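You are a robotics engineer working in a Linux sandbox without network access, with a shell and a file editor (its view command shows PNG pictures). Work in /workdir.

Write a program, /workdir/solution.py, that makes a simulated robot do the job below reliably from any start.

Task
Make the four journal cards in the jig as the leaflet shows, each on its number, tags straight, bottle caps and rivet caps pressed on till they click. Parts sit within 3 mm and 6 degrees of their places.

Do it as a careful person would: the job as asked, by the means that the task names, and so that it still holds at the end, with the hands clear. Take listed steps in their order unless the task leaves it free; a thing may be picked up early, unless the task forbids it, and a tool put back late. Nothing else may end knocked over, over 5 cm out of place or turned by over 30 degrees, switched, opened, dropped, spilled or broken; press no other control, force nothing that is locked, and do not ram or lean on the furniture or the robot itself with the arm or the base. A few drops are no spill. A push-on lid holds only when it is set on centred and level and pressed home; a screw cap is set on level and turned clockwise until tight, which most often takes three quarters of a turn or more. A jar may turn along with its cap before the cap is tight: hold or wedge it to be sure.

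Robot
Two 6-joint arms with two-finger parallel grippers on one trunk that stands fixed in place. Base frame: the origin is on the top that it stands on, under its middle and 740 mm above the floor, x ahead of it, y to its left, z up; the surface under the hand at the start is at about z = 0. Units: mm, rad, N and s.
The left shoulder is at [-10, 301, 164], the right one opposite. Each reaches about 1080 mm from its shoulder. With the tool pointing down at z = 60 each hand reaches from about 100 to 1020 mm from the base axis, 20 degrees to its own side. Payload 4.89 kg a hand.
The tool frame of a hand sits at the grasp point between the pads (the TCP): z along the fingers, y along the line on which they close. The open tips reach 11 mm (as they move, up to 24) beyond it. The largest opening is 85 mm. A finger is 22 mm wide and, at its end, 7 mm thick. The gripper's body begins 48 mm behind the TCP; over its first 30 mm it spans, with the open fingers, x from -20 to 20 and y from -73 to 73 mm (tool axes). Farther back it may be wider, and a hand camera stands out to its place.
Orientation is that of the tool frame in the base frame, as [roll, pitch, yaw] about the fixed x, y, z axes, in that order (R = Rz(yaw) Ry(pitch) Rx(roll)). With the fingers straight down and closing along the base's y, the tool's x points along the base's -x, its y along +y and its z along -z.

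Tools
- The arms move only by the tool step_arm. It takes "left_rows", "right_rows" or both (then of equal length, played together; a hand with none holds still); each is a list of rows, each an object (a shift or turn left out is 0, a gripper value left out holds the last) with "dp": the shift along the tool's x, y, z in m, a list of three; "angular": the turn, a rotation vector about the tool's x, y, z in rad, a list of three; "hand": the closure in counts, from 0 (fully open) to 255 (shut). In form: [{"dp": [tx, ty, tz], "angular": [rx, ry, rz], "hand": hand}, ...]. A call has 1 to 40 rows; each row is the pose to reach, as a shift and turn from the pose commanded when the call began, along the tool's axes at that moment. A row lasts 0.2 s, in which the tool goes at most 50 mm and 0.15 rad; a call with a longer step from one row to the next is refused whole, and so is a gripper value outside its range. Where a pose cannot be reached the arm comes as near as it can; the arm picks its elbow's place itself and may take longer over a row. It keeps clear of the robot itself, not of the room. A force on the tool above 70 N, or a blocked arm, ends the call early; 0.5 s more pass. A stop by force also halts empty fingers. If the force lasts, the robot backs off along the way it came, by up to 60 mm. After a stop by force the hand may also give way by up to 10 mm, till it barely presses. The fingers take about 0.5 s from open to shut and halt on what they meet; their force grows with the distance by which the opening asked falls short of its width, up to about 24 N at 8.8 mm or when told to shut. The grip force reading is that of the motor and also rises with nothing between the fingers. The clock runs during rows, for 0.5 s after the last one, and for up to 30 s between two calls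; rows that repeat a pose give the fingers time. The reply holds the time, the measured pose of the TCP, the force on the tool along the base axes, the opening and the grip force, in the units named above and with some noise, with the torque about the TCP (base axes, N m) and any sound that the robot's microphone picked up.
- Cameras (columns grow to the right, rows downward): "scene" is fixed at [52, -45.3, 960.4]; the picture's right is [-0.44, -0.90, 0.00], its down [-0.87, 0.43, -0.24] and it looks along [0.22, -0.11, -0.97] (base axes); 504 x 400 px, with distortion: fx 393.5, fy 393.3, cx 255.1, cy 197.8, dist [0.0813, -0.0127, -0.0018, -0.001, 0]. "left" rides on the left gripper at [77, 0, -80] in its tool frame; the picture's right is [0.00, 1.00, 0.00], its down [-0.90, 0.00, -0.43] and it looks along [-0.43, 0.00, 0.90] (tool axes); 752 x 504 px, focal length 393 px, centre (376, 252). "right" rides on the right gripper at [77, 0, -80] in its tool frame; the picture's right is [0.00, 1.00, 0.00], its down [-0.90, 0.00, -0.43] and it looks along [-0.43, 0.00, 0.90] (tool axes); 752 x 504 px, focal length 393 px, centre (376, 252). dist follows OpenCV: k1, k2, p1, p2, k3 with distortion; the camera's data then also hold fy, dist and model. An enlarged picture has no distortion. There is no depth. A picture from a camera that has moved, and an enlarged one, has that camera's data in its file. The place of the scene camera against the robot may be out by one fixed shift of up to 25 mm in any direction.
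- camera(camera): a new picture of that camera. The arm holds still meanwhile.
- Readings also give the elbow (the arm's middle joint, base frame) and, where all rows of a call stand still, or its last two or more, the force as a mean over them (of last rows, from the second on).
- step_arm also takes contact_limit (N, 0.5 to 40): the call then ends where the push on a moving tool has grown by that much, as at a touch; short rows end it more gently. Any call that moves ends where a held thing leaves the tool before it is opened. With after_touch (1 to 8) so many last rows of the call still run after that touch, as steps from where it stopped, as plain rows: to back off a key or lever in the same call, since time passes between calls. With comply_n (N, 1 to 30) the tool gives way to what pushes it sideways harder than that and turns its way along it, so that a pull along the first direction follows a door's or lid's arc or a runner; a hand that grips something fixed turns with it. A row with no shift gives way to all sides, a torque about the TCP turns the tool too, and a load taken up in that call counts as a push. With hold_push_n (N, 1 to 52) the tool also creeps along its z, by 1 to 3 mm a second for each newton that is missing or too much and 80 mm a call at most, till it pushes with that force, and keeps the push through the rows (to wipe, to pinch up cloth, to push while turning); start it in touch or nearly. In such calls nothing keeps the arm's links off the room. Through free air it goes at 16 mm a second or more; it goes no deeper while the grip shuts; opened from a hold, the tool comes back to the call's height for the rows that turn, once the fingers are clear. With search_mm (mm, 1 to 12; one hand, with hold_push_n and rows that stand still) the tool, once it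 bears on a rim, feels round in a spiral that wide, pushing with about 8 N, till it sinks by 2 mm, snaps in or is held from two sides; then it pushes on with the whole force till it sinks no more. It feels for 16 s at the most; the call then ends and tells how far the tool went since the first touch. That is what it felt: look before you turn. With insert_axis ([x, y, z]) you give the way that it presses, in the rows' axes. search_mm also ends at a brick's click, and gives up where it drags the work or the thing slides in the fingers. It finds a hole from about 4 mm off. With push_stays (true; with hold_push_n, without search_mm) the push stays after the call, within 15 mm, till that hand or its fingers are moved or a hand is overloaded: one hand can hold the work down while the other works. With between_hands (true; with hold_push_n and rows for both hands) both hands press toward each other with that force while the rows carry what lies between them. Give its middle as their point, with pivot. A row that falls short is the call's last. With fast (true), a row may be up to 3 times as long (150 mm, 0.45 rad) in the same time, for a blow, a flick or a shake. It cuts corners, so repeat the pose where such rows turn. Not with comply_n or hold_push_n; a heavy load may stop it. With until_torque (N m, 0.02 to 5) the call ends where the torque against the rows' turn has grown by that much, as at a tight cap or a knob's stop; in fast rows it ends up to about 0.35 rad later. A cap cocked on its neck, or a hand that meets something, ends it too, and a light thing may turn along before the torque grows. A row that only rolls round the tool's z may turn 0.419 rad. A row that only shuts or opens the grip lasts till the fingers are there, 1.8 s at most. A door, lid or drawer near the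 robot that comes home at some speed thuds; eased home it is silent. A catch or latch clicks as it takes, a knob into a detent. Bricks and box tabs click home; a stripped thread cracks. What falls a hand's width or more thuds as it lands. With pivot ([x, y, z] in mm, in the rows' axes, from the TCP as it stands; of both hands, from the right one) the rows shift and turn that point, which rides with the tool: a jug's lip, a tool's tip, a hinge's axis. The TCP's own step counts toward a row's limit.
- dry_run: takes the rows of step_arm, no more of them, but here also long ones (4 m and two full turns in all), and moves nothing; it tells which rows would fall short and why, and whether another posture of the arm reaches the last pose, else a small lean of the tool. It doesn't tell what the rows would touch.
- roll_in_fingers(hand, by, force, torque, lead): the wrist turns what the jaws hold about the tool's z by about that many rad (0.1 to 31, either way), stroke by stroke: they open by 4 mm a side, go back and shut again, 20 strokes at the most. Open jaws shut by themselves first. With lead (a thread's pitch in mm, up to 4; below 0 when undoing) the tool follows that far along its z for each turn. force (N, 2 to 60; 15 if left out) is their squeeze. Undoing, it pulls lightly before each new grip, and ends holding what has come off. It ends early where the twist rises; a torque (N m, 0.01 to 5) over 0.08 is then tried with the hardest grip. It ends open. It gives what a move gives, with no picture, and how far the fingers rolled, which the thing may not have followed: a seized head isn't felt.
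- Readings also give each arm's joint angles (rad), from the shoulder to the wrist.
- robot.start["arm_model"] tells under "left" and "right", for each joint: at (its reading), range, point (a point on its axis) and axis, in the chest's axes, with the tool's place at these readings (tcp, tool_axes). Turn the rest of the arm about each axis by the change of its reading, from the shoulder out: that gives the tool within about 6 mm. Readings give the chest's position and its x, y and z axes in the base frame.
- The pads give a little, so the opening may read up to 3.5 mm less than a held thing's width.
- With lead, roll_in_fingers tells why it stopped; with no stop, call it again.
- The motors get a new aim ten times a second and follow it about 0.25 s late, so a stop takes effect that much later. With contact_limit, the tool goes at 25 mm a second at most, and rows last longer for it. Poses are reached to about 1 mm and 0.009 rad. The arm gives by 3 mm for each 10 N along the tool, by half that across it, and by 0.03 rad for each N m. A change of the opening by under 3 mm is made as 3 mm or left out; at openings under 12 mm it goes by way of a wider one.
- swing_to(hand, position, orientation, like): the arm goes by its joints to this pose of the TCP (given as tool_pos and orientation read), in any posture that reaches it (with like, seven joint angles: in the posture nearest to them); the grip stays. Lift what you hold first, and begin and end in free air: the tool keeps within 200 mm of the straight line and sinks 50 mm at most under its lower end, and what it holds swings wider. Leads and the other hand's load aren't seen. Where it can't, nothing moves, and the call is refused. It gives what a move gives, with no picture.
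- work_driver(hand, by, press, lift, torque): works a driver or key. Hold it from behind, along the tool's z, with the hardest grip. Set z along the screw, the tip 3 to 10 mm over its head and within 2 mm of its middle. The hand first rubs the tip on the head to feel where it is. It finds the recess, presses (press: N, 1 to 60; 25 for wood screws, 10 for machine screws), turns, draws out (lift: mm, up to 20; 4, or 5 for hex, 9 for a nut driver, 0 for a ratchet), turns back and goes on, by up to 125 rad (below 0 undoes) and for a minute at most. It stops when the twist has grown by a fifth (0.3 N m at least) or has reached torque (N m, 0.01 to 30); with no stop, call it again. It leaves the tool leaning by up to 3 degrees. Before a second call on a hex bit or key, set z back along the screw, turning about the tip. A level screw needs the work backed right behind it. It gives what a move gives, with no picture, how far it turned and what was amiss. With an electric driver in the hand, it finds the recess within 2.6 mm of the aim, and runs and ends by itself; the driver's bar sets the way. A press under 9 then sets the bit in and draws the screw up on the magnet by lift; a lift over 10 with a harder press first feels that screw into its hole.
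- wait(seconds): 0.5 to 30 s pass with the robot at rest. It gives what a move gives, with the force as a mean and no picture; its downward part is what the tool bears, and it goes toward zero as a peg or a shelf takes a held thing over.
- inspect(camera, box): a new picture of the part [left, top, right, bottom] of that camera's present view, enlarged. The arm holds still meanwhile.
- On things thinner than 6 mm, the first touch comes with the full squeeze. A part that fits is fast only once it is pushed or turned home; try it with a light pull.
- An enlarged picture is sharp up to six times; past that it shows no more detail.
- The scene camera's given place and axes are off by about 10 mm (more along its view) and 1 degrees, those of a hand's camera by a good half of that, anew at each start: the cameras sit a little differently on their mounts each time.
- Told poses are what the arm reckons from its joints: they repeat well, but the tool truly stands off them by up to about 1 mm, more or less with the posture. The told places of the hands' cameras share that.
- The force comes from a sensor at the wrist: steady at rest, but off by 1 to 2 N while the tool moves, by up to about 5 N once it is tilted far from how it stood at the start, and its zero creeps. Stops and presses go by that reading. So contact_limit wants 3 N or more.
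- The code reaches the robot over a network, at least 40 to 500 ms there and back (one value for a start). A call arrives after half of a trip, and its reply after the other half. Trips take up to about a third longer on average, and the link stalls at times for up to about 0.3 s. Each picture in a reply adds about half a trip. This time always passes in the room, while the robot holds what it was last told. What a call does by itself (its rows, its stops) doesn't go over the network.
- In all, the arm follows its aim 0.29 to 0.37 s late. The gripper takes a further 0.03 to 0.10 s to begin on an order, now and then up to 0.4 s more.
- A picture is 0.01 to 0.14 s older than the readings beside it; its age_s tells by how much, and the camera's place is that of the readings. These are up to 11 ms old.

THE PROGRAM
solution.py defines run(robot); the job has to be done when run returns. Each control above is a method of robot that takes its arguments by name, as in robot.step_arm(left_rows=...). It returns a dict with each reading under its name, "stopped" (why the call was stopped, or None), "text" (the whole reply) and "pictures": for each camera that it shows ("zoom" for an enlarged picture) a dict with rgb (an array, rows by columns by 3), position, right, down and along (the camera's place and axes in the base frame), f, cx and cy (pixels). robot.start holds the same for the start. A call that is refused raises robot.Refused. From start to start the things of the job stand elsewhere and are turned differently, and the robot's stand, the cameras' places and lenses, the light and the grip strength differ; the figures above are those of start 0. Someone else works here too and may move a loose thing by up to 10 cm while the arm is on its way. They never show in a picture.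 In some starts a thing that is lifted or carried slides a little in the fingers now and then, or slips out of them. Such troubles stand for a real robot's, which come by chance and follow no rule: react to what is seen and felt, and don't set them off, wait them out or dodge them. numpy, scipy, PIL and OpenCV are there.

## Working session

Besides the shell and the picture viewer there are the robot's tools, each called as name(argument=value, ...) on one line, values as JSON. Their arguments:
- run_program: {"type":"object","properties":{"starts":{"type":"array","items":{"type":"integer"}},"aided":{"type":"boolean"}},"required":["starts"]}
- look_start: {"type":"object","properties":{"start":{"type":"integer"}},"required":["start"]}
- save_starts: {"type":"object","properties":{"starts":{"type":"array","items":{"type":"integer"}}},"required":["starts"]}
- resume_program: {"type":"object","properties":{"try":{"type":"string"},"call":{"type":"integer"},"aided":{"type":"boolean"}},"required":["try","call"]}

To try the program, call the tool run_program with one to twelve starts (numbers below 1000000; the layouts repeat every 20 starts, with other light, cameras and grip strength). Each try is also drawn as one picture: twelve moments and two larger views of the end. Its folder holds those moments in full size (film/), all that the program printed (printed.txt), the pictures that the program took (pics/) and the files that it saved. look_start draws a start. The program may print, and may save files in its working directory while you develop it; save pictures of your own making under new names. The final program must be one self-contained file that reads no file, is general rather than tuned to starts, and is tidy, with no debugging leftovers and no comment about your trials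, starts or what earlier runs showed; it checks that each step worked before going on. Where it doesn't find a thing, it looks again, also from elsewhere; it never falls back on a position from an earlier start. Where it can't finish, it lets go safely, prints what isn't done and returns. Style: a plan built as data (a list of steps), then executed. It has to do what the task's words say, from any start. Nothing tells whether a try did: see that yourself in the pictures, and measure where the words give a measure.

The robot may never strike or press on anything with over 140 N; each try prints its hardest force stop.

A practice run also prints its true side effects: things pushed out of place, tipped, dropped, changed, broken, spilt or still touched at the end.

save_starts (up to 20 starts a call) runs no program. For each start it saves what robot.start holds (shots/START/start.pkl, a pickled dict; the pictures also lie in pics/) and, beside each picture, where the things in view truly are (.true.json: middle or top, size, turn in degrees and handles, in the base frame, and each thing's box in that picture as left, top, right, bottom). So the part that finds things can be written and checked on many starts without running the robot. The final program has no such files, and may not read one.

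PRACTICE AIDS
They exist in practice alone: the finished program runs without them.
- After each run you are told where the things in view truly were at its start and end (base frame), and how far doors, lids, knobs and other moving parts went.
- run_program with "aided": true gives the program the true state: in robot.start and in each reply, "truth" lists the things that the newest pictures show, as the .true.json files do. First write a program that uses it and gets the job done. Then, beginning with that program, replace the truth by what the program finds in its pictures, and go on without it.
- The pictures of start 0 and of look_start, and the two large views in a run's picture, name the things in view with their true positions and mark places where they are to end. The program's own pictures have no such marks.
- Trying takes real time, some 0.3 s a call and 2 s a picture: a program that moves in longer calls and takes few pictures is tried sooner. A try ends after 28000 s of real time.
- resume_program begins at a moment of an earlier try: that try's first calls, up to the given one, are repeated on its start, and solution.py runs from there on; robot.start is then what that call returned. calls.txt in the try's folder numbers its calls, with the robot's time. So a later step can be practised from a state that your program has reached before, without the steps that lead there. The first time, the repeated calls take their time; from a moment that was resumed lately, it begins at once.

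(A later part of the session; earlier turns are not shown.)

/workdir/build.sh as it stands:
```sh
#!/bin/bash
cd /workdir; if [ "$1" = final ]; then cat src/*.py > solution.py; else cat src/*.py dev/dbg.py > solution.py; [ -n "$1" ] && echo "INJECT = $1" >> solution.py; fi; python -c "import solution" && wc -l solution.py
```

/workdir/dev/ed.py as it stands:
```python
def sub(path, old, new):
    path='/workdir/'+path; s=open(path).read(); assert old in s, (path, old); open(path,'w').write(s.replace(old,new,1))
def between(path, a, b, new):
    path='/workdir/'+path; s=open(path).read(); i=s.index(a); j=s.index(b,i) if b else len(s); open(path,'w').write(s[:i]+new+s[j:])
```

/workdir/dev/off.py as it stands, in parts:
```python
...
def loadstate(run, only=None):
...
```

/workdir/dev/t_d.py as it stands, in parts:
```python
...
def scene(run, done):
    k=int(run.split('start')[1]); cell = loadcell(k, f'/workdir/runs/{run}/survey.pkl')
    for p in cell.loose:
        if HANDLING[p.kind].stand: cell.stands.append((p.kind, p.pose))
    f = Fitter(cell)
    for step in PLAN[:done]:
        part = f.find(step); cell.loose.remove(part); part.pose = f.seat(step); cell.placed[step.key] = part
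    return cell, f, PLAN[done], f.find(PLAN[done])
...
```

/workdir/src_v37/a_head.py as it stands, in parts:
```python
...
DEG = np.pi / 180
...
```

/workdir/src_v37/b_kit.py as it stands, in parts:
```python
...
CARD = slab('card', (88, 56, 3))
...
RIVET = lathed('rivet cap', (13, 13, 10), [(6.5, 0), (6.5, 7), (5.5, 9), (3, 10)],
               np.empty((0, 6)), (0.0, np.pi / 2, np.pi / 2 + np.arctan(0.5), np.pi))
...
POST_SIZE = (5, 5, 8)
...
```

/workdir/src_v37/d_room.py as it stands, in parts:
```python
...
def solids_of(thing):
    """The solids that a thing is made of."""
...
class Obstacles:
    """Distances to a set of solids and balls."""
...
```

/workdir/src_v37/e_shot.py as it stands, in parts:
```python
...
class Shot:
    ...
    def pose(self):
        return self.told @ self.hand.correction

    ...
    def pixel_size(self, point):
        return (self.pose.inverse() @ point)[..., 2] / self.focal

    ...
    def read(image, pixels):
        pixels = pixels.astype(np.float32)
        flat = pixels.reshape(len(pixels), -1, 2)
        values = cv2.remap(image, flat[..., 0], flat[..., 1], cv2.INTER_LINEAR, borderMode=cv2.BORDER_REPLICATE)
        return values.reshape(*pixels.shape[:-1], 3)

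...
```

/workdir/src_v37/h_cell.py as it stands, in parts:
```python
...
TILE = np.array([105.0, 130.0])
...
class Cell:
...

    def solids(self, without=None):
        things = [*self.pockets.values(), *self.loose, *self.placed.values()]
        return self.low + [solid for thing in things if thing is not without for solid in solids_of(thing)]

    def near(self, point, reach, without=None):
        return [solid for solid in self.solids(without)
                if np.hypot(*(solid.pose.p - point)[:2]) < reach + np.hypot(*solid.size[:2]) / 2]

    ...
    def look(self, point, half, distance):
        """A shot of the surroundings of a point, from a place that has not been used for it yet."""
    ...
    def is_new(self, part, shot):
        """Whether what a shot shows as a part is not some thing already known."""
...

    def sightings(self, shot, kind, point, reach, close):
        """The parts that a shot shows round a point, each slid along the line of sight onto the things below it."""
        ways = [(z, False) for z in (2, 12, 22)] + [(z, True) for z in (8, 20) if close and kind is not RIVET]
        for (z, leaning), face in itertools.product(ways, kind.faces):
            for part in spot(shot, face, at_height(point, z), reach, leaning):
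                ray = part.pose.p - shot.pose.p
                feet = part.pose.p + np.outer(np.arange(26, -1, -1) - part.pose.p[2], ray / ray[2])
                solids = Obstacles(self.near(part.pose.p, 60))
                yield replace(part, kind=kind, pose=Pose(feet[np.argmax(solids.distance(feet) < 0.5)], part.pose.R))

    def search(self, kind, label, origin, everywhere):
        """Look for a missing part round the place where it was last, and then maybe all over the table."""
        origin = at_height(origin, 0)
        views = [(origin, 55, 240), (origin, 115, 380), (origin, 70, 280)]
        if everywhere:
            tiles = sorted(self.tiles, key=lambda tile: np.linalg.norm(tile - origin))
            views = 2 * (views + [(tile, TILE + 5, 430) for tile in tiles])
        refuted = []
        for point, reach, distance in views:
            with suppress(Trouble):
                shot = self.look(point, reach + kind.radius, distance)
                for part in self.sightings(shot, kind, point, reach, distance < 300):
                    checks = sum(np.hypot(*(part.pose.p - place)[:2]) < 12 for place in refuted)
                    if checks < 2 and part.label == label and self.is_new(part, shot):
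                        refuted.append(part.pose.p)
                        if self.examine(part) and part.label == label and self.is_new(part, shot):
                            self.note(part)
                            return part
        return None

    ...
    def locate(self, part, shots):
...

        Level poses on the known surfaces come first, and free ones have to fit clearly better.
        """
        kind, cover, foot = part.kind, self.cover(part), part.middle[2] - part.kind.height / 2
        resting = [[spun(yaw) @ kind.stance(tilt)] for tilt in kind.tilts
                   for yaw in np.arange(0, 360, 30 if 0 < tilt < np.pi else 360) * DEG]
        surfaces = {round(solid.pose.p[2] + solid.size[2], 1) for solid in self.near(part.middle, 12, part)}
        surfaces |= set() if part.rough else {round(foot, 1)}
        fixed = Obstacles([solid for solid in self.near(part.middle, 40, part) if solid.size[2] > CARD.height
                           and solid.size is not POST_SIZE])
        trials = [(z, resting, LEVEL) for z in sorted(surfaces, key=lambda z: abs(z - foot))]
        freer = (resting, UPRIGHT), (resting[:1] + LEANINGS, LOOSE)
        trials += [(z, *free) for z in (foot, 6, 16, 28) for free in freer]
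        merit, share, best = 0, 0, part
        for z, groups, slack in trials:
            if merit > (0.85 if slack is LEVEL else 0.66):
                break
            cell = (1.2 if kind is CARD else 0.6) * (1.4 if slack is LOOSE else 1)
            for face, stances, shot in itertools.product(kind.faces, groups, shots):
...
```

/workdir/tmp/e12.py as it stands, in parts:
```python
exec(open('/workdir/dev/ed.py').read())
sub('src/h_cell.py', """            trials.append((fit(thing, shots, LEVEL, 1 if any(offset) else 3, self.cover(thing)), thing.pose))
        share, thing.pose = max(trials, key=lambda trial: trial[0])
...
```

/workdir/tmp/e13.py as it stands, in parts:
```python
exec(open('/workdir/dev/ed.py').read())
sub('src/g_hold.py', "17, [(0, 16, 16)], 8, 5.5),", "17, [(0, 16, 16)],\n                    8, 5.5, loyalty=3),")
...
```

```bash
cd /workdir && cat src/e_shot.py
```

```text
# ---------------------------------------------------------------- pictures

class Shot:
    """A picture of a hand camera, with what stood in front of that camera."""

    def __init__(self, picture, hand, blockers, load=()):
        self.rgb = np.asarray(picture['rgb'], np.float32)
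        self.tone = cv2.GaussianBlur(np.sqrt(self.rgb + 4), (0, 0), 0.7)
        axes = np.array([picture[name] for name in ('right', 'down', 'along')], float).T
        self.told = Pose(np.array(picture['position'], float), Rotation.from_matrix(axes).as_matrix())
        self.focal = picture['f']
        self.middle = np.array([picture['cx'], picture['cy']]) - 0.5
        self.hand, self.blockers, self.load = hand, blockers, load
        self.noise = np.median(np.linalg.norm(self.tone[:, 2:] - self.tone[:, :-2], axis=2)) / 2

    @property
    def pose(self):
        return self.told @ self.hand.correction

    def project(self, points):
        local = self.pose.inverse() @ points
        return self.middle + self.focal * local[..., :2] / np.maximum(local[..., 2:], 1)

    def pixel_size(self, point):
        return (self.pose.inverse() @ point)[..., 2] / self.focal

    def shows(self, points, blockers=()):
        """Which points lie in the picture with nothing known in front of them."""
        pixels = self.project(points)
        free = ((pixels > 2) & (pixels < np.array(self.rgb.shape[1::-1]) - 3)).all(axis=-1)
        for solid in [*self.blockers, *blockers]:
            into = solid.pose.inverse()
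            eye = into @ self.pose.p
            rays = into @ points - eye + 1e-9
            half = np.array(solid.size) / 2
            low, high = (half * [-1, -1, 0] - eye) / rays, (half * [1, 1, 2] - eye) / rays
            enters, leaves = np.minimum(low, high).max(axis=-1), np.maximum(low, high).min(axis=-1)
            free &= (enters > leaves) | (enters > 1) | (leaves < 0)
        return free

    @staticmethod
    def read(image, pixels):
        pixels = pixels.astype(np.float32)
        flat = pixels.reshape(len(pixels), -1, 2)
        values = cv2.remap(image, flat[..., 0], flat[..., 1], cv2.INTER_LINEAR, borderMode=cv2.BORDER_REPLICATE)
        return values.reshape(*pixels.shape[:-1], 3)

    def colours(self, points):
        return self.read(self.rgb, self.project(points))

    def patch(self, plane, half, cell):
        """The picture laid on a plane (rows along its x, columns along its y), and where that holds."""
        x, y = (np.arange(-round(h / cell), round(h / cell) + 1) * cell for h in half)
        points = plane @ np.stack(np.meshgrid(x, y, [0.0], indexing='ij'), axis=-1)[:, :, 0]
        blur = 0.4 * cell / max(self.pixel_size(plane.p), 1e-3)
        image = cv2.GaussianBlur(self.rgb, (0, 0), min(blur, 8)) if blur > 0.6 else self.rgb
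        free = self.shows(points[::3, ::3]).astype(np.uint8)
        free = cv2.erode(cv2.resize(free, (len(y), len(x)), interpolation=cv2.INTER_NEAREST), np.ones((5, 5)))
        return self.read(image, self.project(points)), free > 0

    def grain(self, plane, half, cell):
        """Directions of the edges on a plane, as complex numbers with twice their angle."""
        image, free = self.patch(plane, half, cell)
        tone = cv2.GaussianBlur(np.sqrt(image + 4), (0, 0), 0.7)
        slope = np.gradient(tone, axis=0) + 1j * np.gradient(tone, axis=1)
        power = (np.abs(slope) ** 2).sum(axis=2)
        floor = 6 * np.median(power[free]) + 0.002 if free.any() else 1
        return ndimage.gaussian_filter((slope ** 2).sum(axis=2) / (power + floor) * free, 0.6), free

    def outline(self, kind, pose):
        """The edges of a thing that face this camera, in the thing's frame."""
        eye = pose.inverse() @ self.pose.p
        if kind.period:
            rays = kind.rims[..., :3] - eye
            outward = np.cross(kind.rims[..., 3:], UP)
            outermost = np.argmax((rays * outward).sum(axis=2) / np.abs(rays[..., 2]), axis=0)
            rim = kind.rims[outermost, np.arange(len(outermost))]
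            return np.vstack([kind.marks, rim[rim[:, 2] < kind.height]])
        cloud = kind.rims[..., :3].reshape(-1, 3)
        pixels = self.project(pose @ cloud)
        hull = cv2.convexHull(pixels.astype(np.float32), returnPoints=False)[:, 0]
        hull = np.append(hull, hull[0])
        way = np.cumsum([0, *np.linalg.norm(np.diff(pixels[hull], axis=0), axis=1)])
        stops = np.linspace(0, way[-1], 97)
        places = np.stack([np.interp(stops, way, axis) for axis in cloud[hull].T], axis=1)
        along = places[2::2] - places[:-2:2]
        rim = np.hstack([places[1::2], along / (np.linalg.norm(along, axis=1, keepdims=True) + 1e-9)])
        return np.vstack([rim, kind.marks])

    def trace(self, thing, offset, reach, blockers=()):
        """Find a thing's edges near where its pose, shifted by an offset, puts them.

        Gives the points, the way across the edge at each (square to the line of sight),
        how far along that way the edge shows, and how clearly.
        """
        pose = thing.pose.shifted(offset)
        edges = self.outline(thing.kind, pose)
        blockers = blockers if thing is self.hand.load else [*blockers, *self.load]
        edges = edges[self.shows(pose @ edges[:, :3], blockers)]
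        if len(edges) < 3:
            return np.empty((0, 3)), np.empty((0, 3)), np.empty(0), np.empty(0)
        seen = self.pose.inverse() @ pose
        places, along = seen @ edges[:, :3], edges[:, 3:] @ seen.R.T
        across = np.cross(along, places)
        across /= np.linalg.norm(across, axis=1, keepdims=True)
        pixel = places[:, 2].mean() / self.focal
        blur = max(0.7 * pixel, reach / 8, 0.06)
        steps = np.arange(-round(2 * reach / blur) - 5, round(2 * reach / blur) + 6) * blur / 2
        points = (places[:, None, None] + steps[:, None, None] * across[:, None, None]
                  + np.linspace(-0.4, 0.4, 5)[:, None] * along[:, None, None])
        profile = self.read(self.tone, self.middle + self.focal * points[..., :2] / points[..., 2:]).mean(axis=2)
        rise = np.linalg.norm(ndimage.gaussian_filter1d(profile, 2, axis=1, order=1, mode='nearest'), axis=2)
        peaks = (rise >= np.roll(rise, 1, axis=1)) & (rise >= np.roll(rise, -1, axis=1))
        merit = np.sqrt(rise) * peaks * np.exp(-(steps / reach) ** 2)
        best, row = 1 + np.argmax(merit[:, 1:-1], axis=1), np.arange(len(edges))
        before, at, after = rise[row, best - 1], rise[row, best], rise[row, best + 1]
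        shift = np.clip(0.5 * (before - after) / (before - 2 * at + after - 1e-9), -1, 1)
        contrast = 5 * at * peaks[row, best]
        clarity = contrast ** 2 / (contrast ** 2 + (0.15 + 2 * self.noise) ** 2)
        return thing.pose @ edges[:, :3], across @ self.pose.R.T, steps[best] + shift * blur / 2, clarity


def seek(shot, kind, centre, reach, cell, yaws=None, count=1, stances=(spun(0),)):
    """The likeliest poses, with their scores, of a thing near centre and at its height, in any of these stances."""
    if yaws is None:
        yaws = np.linspace(0, kind.period, 1 + int(kind.period * kind.radius / cell / 2.5), endpoint=False)
    poses = [stance @ spun(yaw) for stance in stances for yaw in yaws]
    eye, outlines = shot.pose.p - centre, []
    for pose in poses:
        edges = kind.marks if len(kind.marks) else shot.outline(kind, pose.shifted(centre))
        rays = pose @ [edges[:, :3], edges[:, :3] + 0.1 * edges[:, 3:]] - eye
        outlines.append((eye + rays * (kind.height - eye[2]) / rays[..., 2:])[..., :2] / cell)
    size = int(np.abs(outlines).max()) + 2
    grain, _ = shot.grain(Pose(centre + kind.height * UP), np.broadcast_to(reach, 2) + size * cell, cell)
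    grain = np.dstack([grain.real, grain.imag]).astype(np.float32)
    scores = []
    for places, ahead in outlines:
        doubled = 2 * np.arctan2(*(ahead - places).T[::-1]) + np.pi
        template = np.zeros((2 * size + 1, 2 * size + 1, 2), np.float32)
        cells = tuple(np.round(places).astype(int).T + size)
        np.add.at(template, cells, np.stack([np.cos(doubled), np.sin(doubled)], axis=1))
        scores.append(cv2.matchTemplate(grain, template, cv2.TM_CCORR) / len(places))
    score = np.max(scores, axis=0)
    peaks = np.argwhere(score == ndimage.maximum_filter(score, int(min(kind.size[:2]) / cell / 2) * 2 + 1))
    peaks = sorted(map(tuple, peaks), key=lambda peak: -score[peak])[:count]
    return [(poses[np.argmax([one[peak] for one in scores])]
             .shifted(centre + at_height((peak - (np.array(score.shape) - 1) / 2) * cell, 0)), score[peak])
            for peak in peaks]


LEVEL = (5, 5, 0, 0, 0, 0.2)
UPRIGHT = (5, 5, 8, 0, 0, 0.2)
TILTED = (5, 5, 0, 0.15, 0.15, 0.2)
LOOSE = (5, 5, 8, 0.15, 0.15, 0.2)
LEANINGS = [[Pose(np.zeros(3), rot(turn(direction) @ [0, tilt * DEG, 0])) for tilt in (11, 22, 33, 44)]
            for direction in np.arange(8) * np.pi / 4]


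def nudge(twist):
    return Pose(twist[:3], rot(twist[3:]))


def fit(thing, shots, slack, reach=2.0, blockers=(), play=0.0):
    """Move a thing till its edges lie on those in the shots; gives the share of them that was found.

    slack is how far the thing may be out, along and about the base axes, and play is how far
    the first of two shots may disagree with the second.
    """
    stiffness, moved = (np.array([*slack, play, play, play]) + 1e-6) ** -2, np.zeros(9)
    finest = max(0.4, *(shot.pixel_size(thing.top) for shot in shots))
    for span in [*np.geomspace(max(reach, 2 * finest), finest, 5), finest]:
        rows, gaps, weights, shares = [], [], [], []
        for shot in shots:
            earlier = shot is not shots[-1]
            points, across, gap, clarity = shot.trace(thing, earlier * moved[6:], span, blockers)
            rows.append(np.hstack([across, np.cross(points - thing.middle, across), earlier * across]))
            gaps.append(gap)
            weights.append(clarity * 20 / (20 + len(gap)))
            shares.append(np.sum(clarity * (np.abs(gap) < 0.7 * span)) / max(len(gap), 24))
        rows, gaps, weights = np.vstack(rows), np.concatenate(gaps), np.concatenate(weights)
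        step = np.zeros(9)
        for width in span * np.array([1, 0.6, 0.45, 0.4]):
            trust = weights / (1 + ((gaps - rows @ step) / width) ** 2) ** 2 / (0.3 * span) ** 2
            step = np.linalg.solve(rows.T * trust @ rows + np.diag(stiffness),
                                   rows.T @ (trust * gaps) - moved * stiffness)
        moved += step
        thing.pose = Pose(thing.middle + step[:3], rot(step[3:6])) @ thing.pose.shifted(-thing.middle)
    return min(shares) * np.exp(-moved[6:] @ moved[6:] / 3.0 ** 2)


def read_digit(shot, plane, half):
    """The digit printed round a plane's origin, and how well it matches."""
    x, y = np.meshgrid((np.arange(32) - 15.5) / 16 * half[0], (23.5 - np.arange(48)) / 24 * half[1])
    if not shot.shows(plane @ np.dstack([x, y, 0 * x])[::8, ::8]).all():
        return None, 0
    matches = []
    for dx, dy in itertools.product(np.arange(-3, 4) * 0.7, repeat=2):
        light = shot.colours(plane @ np.dstack([x + dx, y + dy, 0 * x])).max(axis=2)
        ink = -np.minimum(light, np.percentile(light, 60)).reshape(12, 4, 8, 4).mean(axis=(1, 3)).ravel()
        ink = (ink - ink.mean()) / (ink.std() + 1)
        for digit, drawing in DIGITS.items():
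            model = np.array(['.+#'.index(c) for c in drawing.replace(' ', '')])
            matches.append((np.mean(ink * (model - model.mean())) / model.std(), digit))
    return max(matches)[::-1]


def read_number(shot, thing, place, half):
    """Label a thing by its digit and turn its frame so that the digit is upright; gives the match."""
    readings = [(read_digit(shot, pose @ Pose.flat(*place, thing.kind.height), half), pose)
                for pose in (thing.pose, thing.pose @ spun(np.pi))]
    (thing.label, match), thing.pose = max(
        readings, key=lambda reading: reading[0][1] + 0.1 * np.cos(reading[1].yaw + np.pi / 2))
    return match


def find_jig(shot):
    """The rough pose of the blue plate in a wide picture, or None."""
    plane, half, cell = Pose.flat(400, 0, PLATE.height), np.array([400, 900]), 3
    image, free = shot.patch(plane, half, cell)
    blue = ndimage.binary_closing(free & (image[..., 2] > 1.3 * image[..., 0] + 10))
    labels, _ = ndimage.label(blue)
    for label in 1 + np.argsort(-np.bincount(labels.ravel())[1:])[:3]:
        middle, size, angle = cv2.minAreaRect(np.argwhere(labels == label).astype(np.float32))
        if np.allclose(sorted(size, reverse=True), np.divide(PLATE.size[:2], cell), rtol=0.13):
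            yaw = angle * DEG + (size[0] < size[1]) * np.pi / 2
            place = (np.array(middle) - (np.array(blue.shape) - 1) / 2) * cell
            return plane @ Pose.flat(*place, 0, wrap(yaw + np.pi / 2, np.pi) - np.pi / 2)
    return None


def find_border(shot, guess, reach, length, ends):
    """Where the wood of the table meets something paler, near a guess whose x points at that thing.

    With ends, wood is to show again past both ends of the border. Gives its pose and contrast.
    """
    cell, band = 2, 5
    template = np.ones((2 * band, round(length / cell) + 6 * band * ends), np.float32)
    template[band:, 3 * band * ends:template.shape[1] - 3 * band * ends] = -1
    half = np.add(reach, np.multiply(template.shape, cell / 2))
    best = (0, guess)
    for turns in (np.arange(-12, 13, 2), np.arange(-1.5, 2, 0.5)):
        for plane in [Pose(guess.p, best[1].R @ turn(angle * DEG)) for angle in turns]:
            image, free = shot.patch(plane, half, cell)
            wood = (image[..., 0] - image[..., 2]) / (image[..., 0] + image[..., 2] + 10)
            middling = np.percentile(wood[free], 85) - 0.2 if free.any() else 0
            wood = np.clip(wood - middling, -0.15, 0.15) * free
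            score = cv2.matchTemplate(wood.astype(np.float32), template, cv2.TM_CCORR) / template.size / 0.15
            peak = np.unravel_index(score.argmax(), score.shape)
            if score[peak] > best[0]:
                best = (score[peak], plane @ Pose.flat(*(peak - (np.array(score.shape) - 1) / 2) * cell, 0))
    return best[::-1]


def align_camera(hand, shots, jig):
    """Find how a camera sits on its mount, and where the pockets are, from shots taken all round them.

    Gives the root mean square of what is left over.
    """
    sightings = []
    for shot in shots:
        yaws = jig.pose.yaw + np.arange(-5, 6) * DEG
        seen = Thing(POCKETS, seek(shot, POCKETS, jig.pose.p, 24, 1.5, yaws)[0][0])
        if fit(seen, [shot], LOOSE, 3) > 0.4:
            points = POCKETS.marks[::4, :3]
            points = points[shot.shows(seen.pose @ points)]
            sightings.append((shot.told, points, shot.pose.inverse() @ (seen.pose @ points)))
    if len(sightings) < 4:
        return np.inf

    def unpack(x):
        return nudge(x[:6]), jig.pose @ Pose.flat(x[6], x[7], 0, x[8])

    def misses(x):
        correction, pose = unpack(x)
        result = [0.2 * x[:6] / [10, 10, 10, 0.01, 0.01, 0.01]]
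        for told, points, local in sightings:
            model = (told @ correction).inverse() @ (pose @ points)
            result.append((model[:, :2] * local[:, 2:] / model[:, 2:] - local[:, :2]).ravel())
        return np.concatenate(result)

    solution = optimize.least_squares(misses, np.zeros(9), x_scale='jac', loss='soft_l1', f_scale=0.3)
    hand.correction, jig.pose = unpack(solution.x)
    return np.sqrt(np.mean(solution.fun ** 2))


def tint(shot, thing, radius, x=0.0):
    """The colours, white balanced, on what shows of a circle on top of a thing."""
    points = thing.pose @ ring(radius, thing.kind.height, x, 24)[:, :3]
    shown = shot.shows(points)
    return shot.colours(points[shown] if shown.any() else points) / shot.hand.white + 0.01


def sheen(shot, rivet):
    """The colours all over a rivet cap, however it lies."""
    upright = Thing(RIVET, Pose(rivet.middle - 8 * UP))
    return np.vstack([tint(shot, upright, radius) for radius in (0.8, 2, 3.2, 4.4)])


def mirrored(shot, tag):
    """Whether the word on a tag shows mirrored: its small letters then fill the upper strip, not the lower one."""
    upper, lower = (shot.colours(tag.pose @ [(x, side * y, TAG.height) for x in np.arange(-4, 11, 0.25)
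                                             for y in (2, 2.5, 3)])[:, 1].mean() for side in (1, -1))
    return upper < 0.92 * lower


def recognise(shot, thing):
    """Whether a thing has the looks of its kind; cards and daisies get their label."""
    if thing.kind is CARD:
        return read_number(shot, thing, *CARD_DIGIT) > 0.6
    if thing.kind is DAISY:
        colour = np.median(tint(shot, thing, 9), axis=0)
        thing.label = min(DAISY_COLOURS, key=lambda name: np.linalg.norm(colour / colour[0] - DAISY_COLOURS[name]))
        thing.pose = thing.pose @ spun(wrap(thing.pose.yaw, DAISY.period) - thing.pose.yaw - np.pi / 2)
        return True
    if thing.kind is CAP:
        disc, skirt = (np.median(tint(shot, thing, radius), axis=0) for radius in (4, 9.5))
        return disc[2] < 0.5 * disc[0] and skirt[2] > 1.2 * skirt[0]
    if thing.kind is CAP.back:
        red, green, blue = np.vstack([tint(shot, thing, radius) for radius in (5.5, 8, 11)]).T
        return np.mean((blue > 1.3 * green) & (green < 1.6 * red)) > 0.7
    if thing.kind in TAG.faces:
        eyelet, body = (np.median(tint(shot, thing, radius, TAG_HOLE), axis=0) for radius in (4, 6.2))
        return (eyelet[1] < 0.66 * eyelet[0] and 0.7 < body[1] / body[0] < 1.05
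                and mirrored(shot, thing) == (thing.kind is TAG.back))
    red, green, blue = sheen(shot, thing).T
    return np.mean(green - blue > 0.37 * red) > (0.5 if thing.rough else 0.75)


def identify(trial, part, shots):
    """Whether a fitted shape is a part's: it lies just as that part did, or else it has the right looks."""
    if trial.kind is part.kind and part.kind.period and not part.rough:
        trial.pose = trial.pose.spun_toward(part.pose, part.kind.period)
        if np.dot(trial.pose.apart(part.pose), [1, 40]) < 4:
            return True
    return any(recognise(shot, trial) for shot in shots[::-1])


def spot(shot, kind, centre, reach, leaning=False):
    """The parts of a kind that a shot shows near centre and at about its height, the clearest first."""
    found, cell = [], 1.5 if kind is CARD else 1.0
    stances = sum(LEANINGS, []) if leaning else [spun(0)]
    for pose, score in seek(shot, kind, centre, reach, cell, count=8, stances=stances):
        if score > 0.28:
            (pose, _), = seek(shot, kind, pose.p, 4, 0.7 * cell, [0], stances=[Pose(np.zeros(3), pose.R)])
            thing = Thing(kind, pose, rough=True)
            if leaning:
                fit(thing, [shot], LOOSE, max(3, kind.radius / 7))
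            share, light = fit(thing, [shot], LOOSE if leaning else LEVEL, 2 + leaning), sheen(shot, thing)[:, 1]
            dull = kind is RIVET and light.max() < 1.45 * np.percentile(light, 15)
            if share > (0.62 if dull or leaning else 0.45) and thing.pose.tilt < 44 * DEG and recognise(shot, thing):
                found.append(thing)
    return found
```

```bash
cd /workdir && ls runs | grep 037 && grep -n "search\|LANDED\|FAILED" runs/037_start128/log.txt | cut -c1-200 | head -30; cat > dev/t_w.py <<'EOF'
exec(open('/workdir/dev/t_d.py').read().split("if __name__")[0])
run, done, idx, p, reach = sys.argv[1].split(':'); idx = eval(idx)
cell, f, step, part = scene(run, int(done)); cell.loose.remove(part)
st, hands, shots = loadstate(run, idx)
for i in idx:
    s = shots[i]; s.blockers += cell.tall
    for close in (False, True):
        t = time.time()
        r = [(q.pose.p.round().tolist(), round(q.pose.tilt/DEG)) for q in cell.sightings(s, part.kind, np.array(eval(p), float), eval(reach), close) if cell.is_new(q, s)]
        print(i, part.kind.name, close, r, f'{time.time()-t:.1f}s', 'pixel', s.pixel_size(np.array(eval(p), float)))
EOF
python dev/t_w.py "037_start128:8:92,93,94,97:340,-630,0:np.array([110,135])"
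```

```text
037_start120
037_start121
037_start125
037_start126
037_start128
037_start129
037_start130
037_start131
037_start133
037_start136
037_start137
037_start138
88:[244 437s]   search found bottle cap [ 391.81 -616.47   -0.  ] yaw -0.1 tilt 0.0  TRUE navy bottle cap [227.0, -718.0, 19.0] yaw -96.0 tilt 0 shot 70
109:[284 516s]   search failed
132:[385 741s]   search failed
134:[385 741s] == FAILED bottle cap on card 9 the bottle cap cannot be found
146:[400 767s]    LANDED wish tag [389.0, -328.0, 15.0] yaw -84.0 tilt 94 [-2.0, 32.0]
149:[408 822s]   search failed
177:[521 1196s]   search failed
179:[521 1196s] == FAILED tag on card 9 the tag cannot be found
217:[606 1356s] == FAILED rivet cap on card 9 the tag under it is missing
240:[694 1689s]   search failed
242:[694 1689s] == FAILED tag on card 9 the tag cannot be found
92 bottle cap False [([381.0, -494.0, 26.0], 0)] 0.7s pixel 0.4391667263513446
92 bottle cap True [([381.0, -494.0, 26.0], 0), ([381.0, -494.0, 26.0], 1), ([328.0, -634.0, 6.0], 35), ([381.0, -494.0, 26.0], 1)] 2.4s pixel 0.4391667263513446
93 bottle cap False [([381.0, -494.0, 26.0], 0)] 0.7s pixel 0.5298055429241171
93 bottle cap True [([381.0, -494.0, 26.0], 0), ([328.0, -635.0, 7.0], 36), ([381.0, -494.0, 26.0], 0), ([329.0, -635.0, 7.0], 35), ([381.0, -494.0, 26.0], 0)] 2.4s pixel 0.5298055429241171
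94 bottle cap False [([381.0, -494.0, 26.0], 0)] 0.7s pixel 0.519304333009962
94 bottle cap True [([381.0, -494.0, 26.0], 0), ([328.0, -634.0, 7.0], 36), ([380.0, -494.0, 26.0], 1), ([320.0, -634.0, 0.0], 40), ([381.0, -494.0, 26.0], 1)] 2.4s pixel 0.519304333009962
97 bottle cap False [] 0.6s pixel 0.5175946816837866
97 bottle cap True [([325.0, -631.0, 0.0], 35), ([325.0, -632.0, 0.0], 35)] 2.4s pixel 0.5175946816837866
```

```bash
cd /workdir && for d in 0 4 12; do python dev/t_w.py "037_start128:$d:92,97:340,-630,0:np.array([110,135])" | cut -c1-250; done
```

```text
92 card False [([287.0, -517.0, 20.0], 0), ([383.0, -516.0, 20.0], 0), ([288.0, -513.0, 20.0], 0), ([289.0, -514.0, 20.0], 0), ([381.0, -514.0, 20.0], 0)] 0.9s pixel 0.4391667263513446
92 card True [([287.0, -517.0, 20.0], 0), ([383.0, -516.0, 20.0], 0), ([288.0, -513.0, 20.0], 0), ([289.0, -514.0, 20.0], 0), ([381.0, -514.0, 20.0], 0), ([289.0, -514.0, 20.0], 1), ([380.0, -513.0, 20.0], 13), ([289.0, -514.0, 20.0], 1), ([380.0, -5
97 card False [] 0.9s pixel 0.5175946816837866
97 card True [] 10.6s pixel 0.5175946816837866
92 daisy False [([292.0, -494.0, 26.0], 0)] 0.2s pixel 0.4391667263513446
92 daisy True [([292.0, -494.0, 26.0], 0), ([292.0, -494.0, 26.0], 0), ([382.0, -494.0, 26.0], 1), ([292.0, -494.0, 26.0], 1), ([382.0, -494.0, 26.0], 1)] 2.3s pixel 0.4391667263513446
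97 daisy False [] 0.2s pixel 0.5175946816837866
97 daisy True [] 1.8s pixel 0.5175946816837866
92 tag False [] 3.7s pixel 0.4391667263513446
92 tag True [] 51.8s pixel 0.4391667263513446
97 tag False [] 3.7s pixel 0.5175946816837866
97 tag True [] 49.3s pixel 0.5175946816837866
```

```bash
cd /workdir && cat > tmp/e1.py <<'EOF'
exec(open('dev/ed.py').read())
sub('src/h_cell.py', '''    def sightings(self, shot, kind, point, reach, close):
        """The parts that a shot shows round a point, each slid along the line of sight onto the things below it."""
        ways = [(z, False) for z in (2, 12, 22)] + [(z, True) for z in (8, 20) if close and kind is not RIVET]
''', '''    def sightings(self, shot, kind, point, reach, thorough):
        """The parts that a shot shows round a point, each slid along the line of sight onto the things below it."""
        ways = [(z, False) for z in (2, 12, 22)] + [(z, True) for z in (8, 20) if thorough and kind is not RIVET]
''')
sub('src/h_cell.py', '''        views = [(origin, 55, 240), (origin, 115, 380), (origin, 70, 280)]
        if everywhere:
            tiles = sorted(self.tiles, key=lambda tile: np.linalg.norm(tile - origin))
            views = 2 * (views + [(tile, TILE + 5, 430) for tile in tiles])
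        refuted = []
        for point, reach, distance in views:
            with suppress(Trouble):
                shot = self.look(point, reach + kind.radius, distance)
                for part in self.sightings(shot, kind, point, reach, distance < 300):
''', '''        views = [(origin, 55, 240), (origin, 115, 380), (origin, 70, 280)]
        if everywhere:
            tiles = sorted(self.tiles, key=lambda tile: np.linalg.norm(tile - origin))
            views += [(tile, TILE + 5, 430) for tile in tiles]
        refuted = []
        for again, (point, reach, distance) in itertools.product(range(1 + everywhere), views):
            with suppress(Trouble):
                shot = self.look(point, reach + kind.radius, distance)
                for part in self.sightings(shot, kind, point, reach, again or distance < 300):
''')
sub('src/h_cell.py', '''        fixed = Obstacles([solid for solid in self.near(part.middle, 40, part) if solid.size[2] > CARD.height
                           and solid.size is not POST_SIZE])
''', '''        fixed = Obstacles([solid for solid in self.solids(part, *self.loose)
                           if solid.size[2] > CARD.height and solid.size is not POST_SIZE])
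''')
sub('src/h_cell.py', '''    def solids(self, without=None):
        things = [*self.pockets.values(), *self.loose, *self.placed.values()]
        return self.low + [solid for thing in things if thing is not without for solid in solids_of(thing)]
''', '''    def solids(self, *without):
        things = [*self.pockets.values(), *self.loose, *self.placed.values()]
        return self.low + [solid for thing in things if thing not in without for solid in solids_of(thing)]
''')
EOF
python tmp/e1.py && grep -n "solids(" src/*.py dev/dbg.py; grep -n "LANDED\|FAILED\|locate\|search" runs/037_start121/log.txt | cut -c1-220 | grep -n -A8 "LANDED.*daisy" | head -40
```

```text
src/h_cell.py:44:    def solids(self, *without):
src/h_cell.py:49:        return [solid for solid in self.solids(without)
src/h_cell.py:303:        fixed = Obstacles([solid for solid in self.solids(part, *self.loose)
src/hh_plan.py:130:        others = Obstacles([*cell.tall, *cell.solids(part)[1:]], self.bases)
12:70:[185 350s]    LANDED yellow daisy [294.0, -284.0, 13.0] yaw -99.0 tilt 7 [9.0, 17.0]
13-71:[190 359s]   locate True daisy yellow [ 295.7  -283.38   11.66] yaw -99.3 tilt 6.8 was [ 294.22 -285.58    0.  ] shares [1.0, 1.0, 1.0] 47 shots [57, 58]  TRUE yellow daisy [294.0, -284.0, 13.0] yaw -99.0 tilt 7
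14-72:[190 359s]   search found daisy yellow [ 295.7  -283.38   11.66] yaw -99.3 tilt 6.8  TRUE yellow daisy [294.0, -284.0, 13.0] yaw -99.0 tilt 7 shot 58
15-74:[195 369s]   locate True daisy yellow [ 295.19 -282.63   12.64] yaw -99.3 tilt 6.6 was [ 295.7  -283.38   11.66] shares [1.0, 1.0, 1.0] 49 shots [59, 60]  TRUE yellow daisy [294.0, -284.0, 13.0] yaw -99.0 tilt 7
16-83:[216 406s]   locate True daisy white [ 383.52 -335.5    17.  ] yaw -94.8 tilt 0.0 was [ 384.6  -334.26   17.  ] shares [0.95, 0.93, 0.93] 3 shots [64, 65]  TRUE white daisy [383.0, -335.0, 19.0] yaw -95.0 tilt 0
17-92:[241 446s]   locate True daisy orange [ 181.11 -317.2    17.  ] yaw -94.8 tilt 0.0 was [ 181.46 -316.97   17.  ] shares [0.9, 0.9, 0.9] 3 shots [69, 70]  TRUE orange daisy [180.0, -318.0, 19.0] yaw -95.0 tilt 0
18:100:[254 469s]    LANDED orange daisy [220.0, -238.0, 10.0] yaw -91.0 tilt 27 [-3.0, 24.0]
19-101:[258 478s]   locate False daisy orange [ 220.73 -236.35   14.  ] yaw -91.0 tilt 27.4 was [ 220.73 -236.35   14.  ] shares [0.93, 0.93, 0.93] 132 shots [72, 73]  TRUE orange daisy [220.0, -238.0, 10.0] yaw -91.0 tilt 
20-102:[262 498s]   locate True daisy orange [ 221.33 -236.99    8.61] yaw -91.1 tilt 27.0 was [ 220.73 -236.35   14.  ] shares [0.94, 0.94, 0.88] 40 shots [74, 75]  TRUE orange daisy [220.0, -238.0, 10.0] yaw -91.0 tilt 27
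21-103:[262 498s]   search found daisy orange [ 221.33 -236.99    8.61] yaw -91.1 tilt 27.0  TRUE orange daisy [220.0, -238.0, 10.0] yaw -91.0 tilt 27 shot 75
22-105:[266 507s]   locate False daisy orange [ 221.33 -236.99    8.61] yaw -91.1 tilt 27.0 was [ 221.33 -236.99    8.61] shares [0.88, 0.87, 0.87] 100 shots [76, 77]  TRUE orange daisy [220.0, -238.0, 10.0] yaw -91.0 tilt 
23-107:[272 526s]   locate True daisy orange [ 221.23 -236.82    8.37] yaw -91.1 tilt 27.0 was [ 223.09 -233.48   14.  ] shares [0.94, 0.94, 0.89] 40 shots [79, 80]  TRUE orange daisy [220.0, -238.0, 10.0] yaw -91.0 tilt 27
24-108:[272 526s]   search found daisy orange [ 221.23 -236.82    8.37] yaw -91.1 tilt 27.0  TRUE orange daisy [220.0, -238.0, 10.0] yaw -91.0 tilt 27 shot 80
25-110:[276 534s]   locate False daisy orange [ 221.23 -236.82    8.37] yaw -91.1 tilt 27.0 was [ 221.23 -236.82    8.37] shares [0.88, 0.88, 0.88] 100 shots [81, 82]  TRUE orange daisy [220.0, -238.0, 10.0] yaw -91.0 tilt 
26-112:[282 554s]   locate True daisy orange [ 221.19 -237.04    8.9 ] yaw -91.1 tilt 27.1 was [ 223.1  -233.51   14.  ] shares [0.94, 0.94, 0.88] 40 shots [84, 85]  TRUE orange daisy [220.0, -238.0, 10.0] yaw -91.0 tilt 27
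```

```bash
cd /workdir && python dev/t_d.py 037_start121:6:76,77:221,-237,8 037_start121:6:72,73:221,-237,8 | cut -c1-200; ./build.sh final
```

```text
037_start121:6:76,77:221,-237,8 True daisy orange [ 221.39 -236.57    9.49] [-0.28 -0.36  0.89] 1.3s
   sightings [[224.0, -237.0, 14.0], [224.0, -237.0, 14.0]]
   [ 221. -237.    9.] t27 16.4 left lean 6 cam down yaw 42 x 4 open 42 depth -2.0 RELAY 0>0 1.4s
      put lean 30 cam down yaw 40
   [ 385. -334.   17.] t0 -3.2 right lean 0 cam down yaw 160 x 0 open 47 depth -2.6 direct 0.0s
037_start121:6:72,73:221,-237,8 True daisy orange [ 221.46 -236.72    8.54] [-0.28 -0.36  0.89] 1.5s
   sightings [[220.0, -238.0, 14.0], [221.0, -237.0, 14.0], [221.0, -237.0, 14.0]]
   [ 221. -237.    9.] t27 17.5 left lean 6 cam up yaw 42 x 2 open 42 depth -1.5 RELAY 0>0 1.3s
      put lean 24 cam down yaw 40
   [ 385. -334.   17.] t0 -3.2 right lean 0 cam down yaw 160 x 0 open 47 depth -2.6 direct 0.0s
2060 solution.py
```

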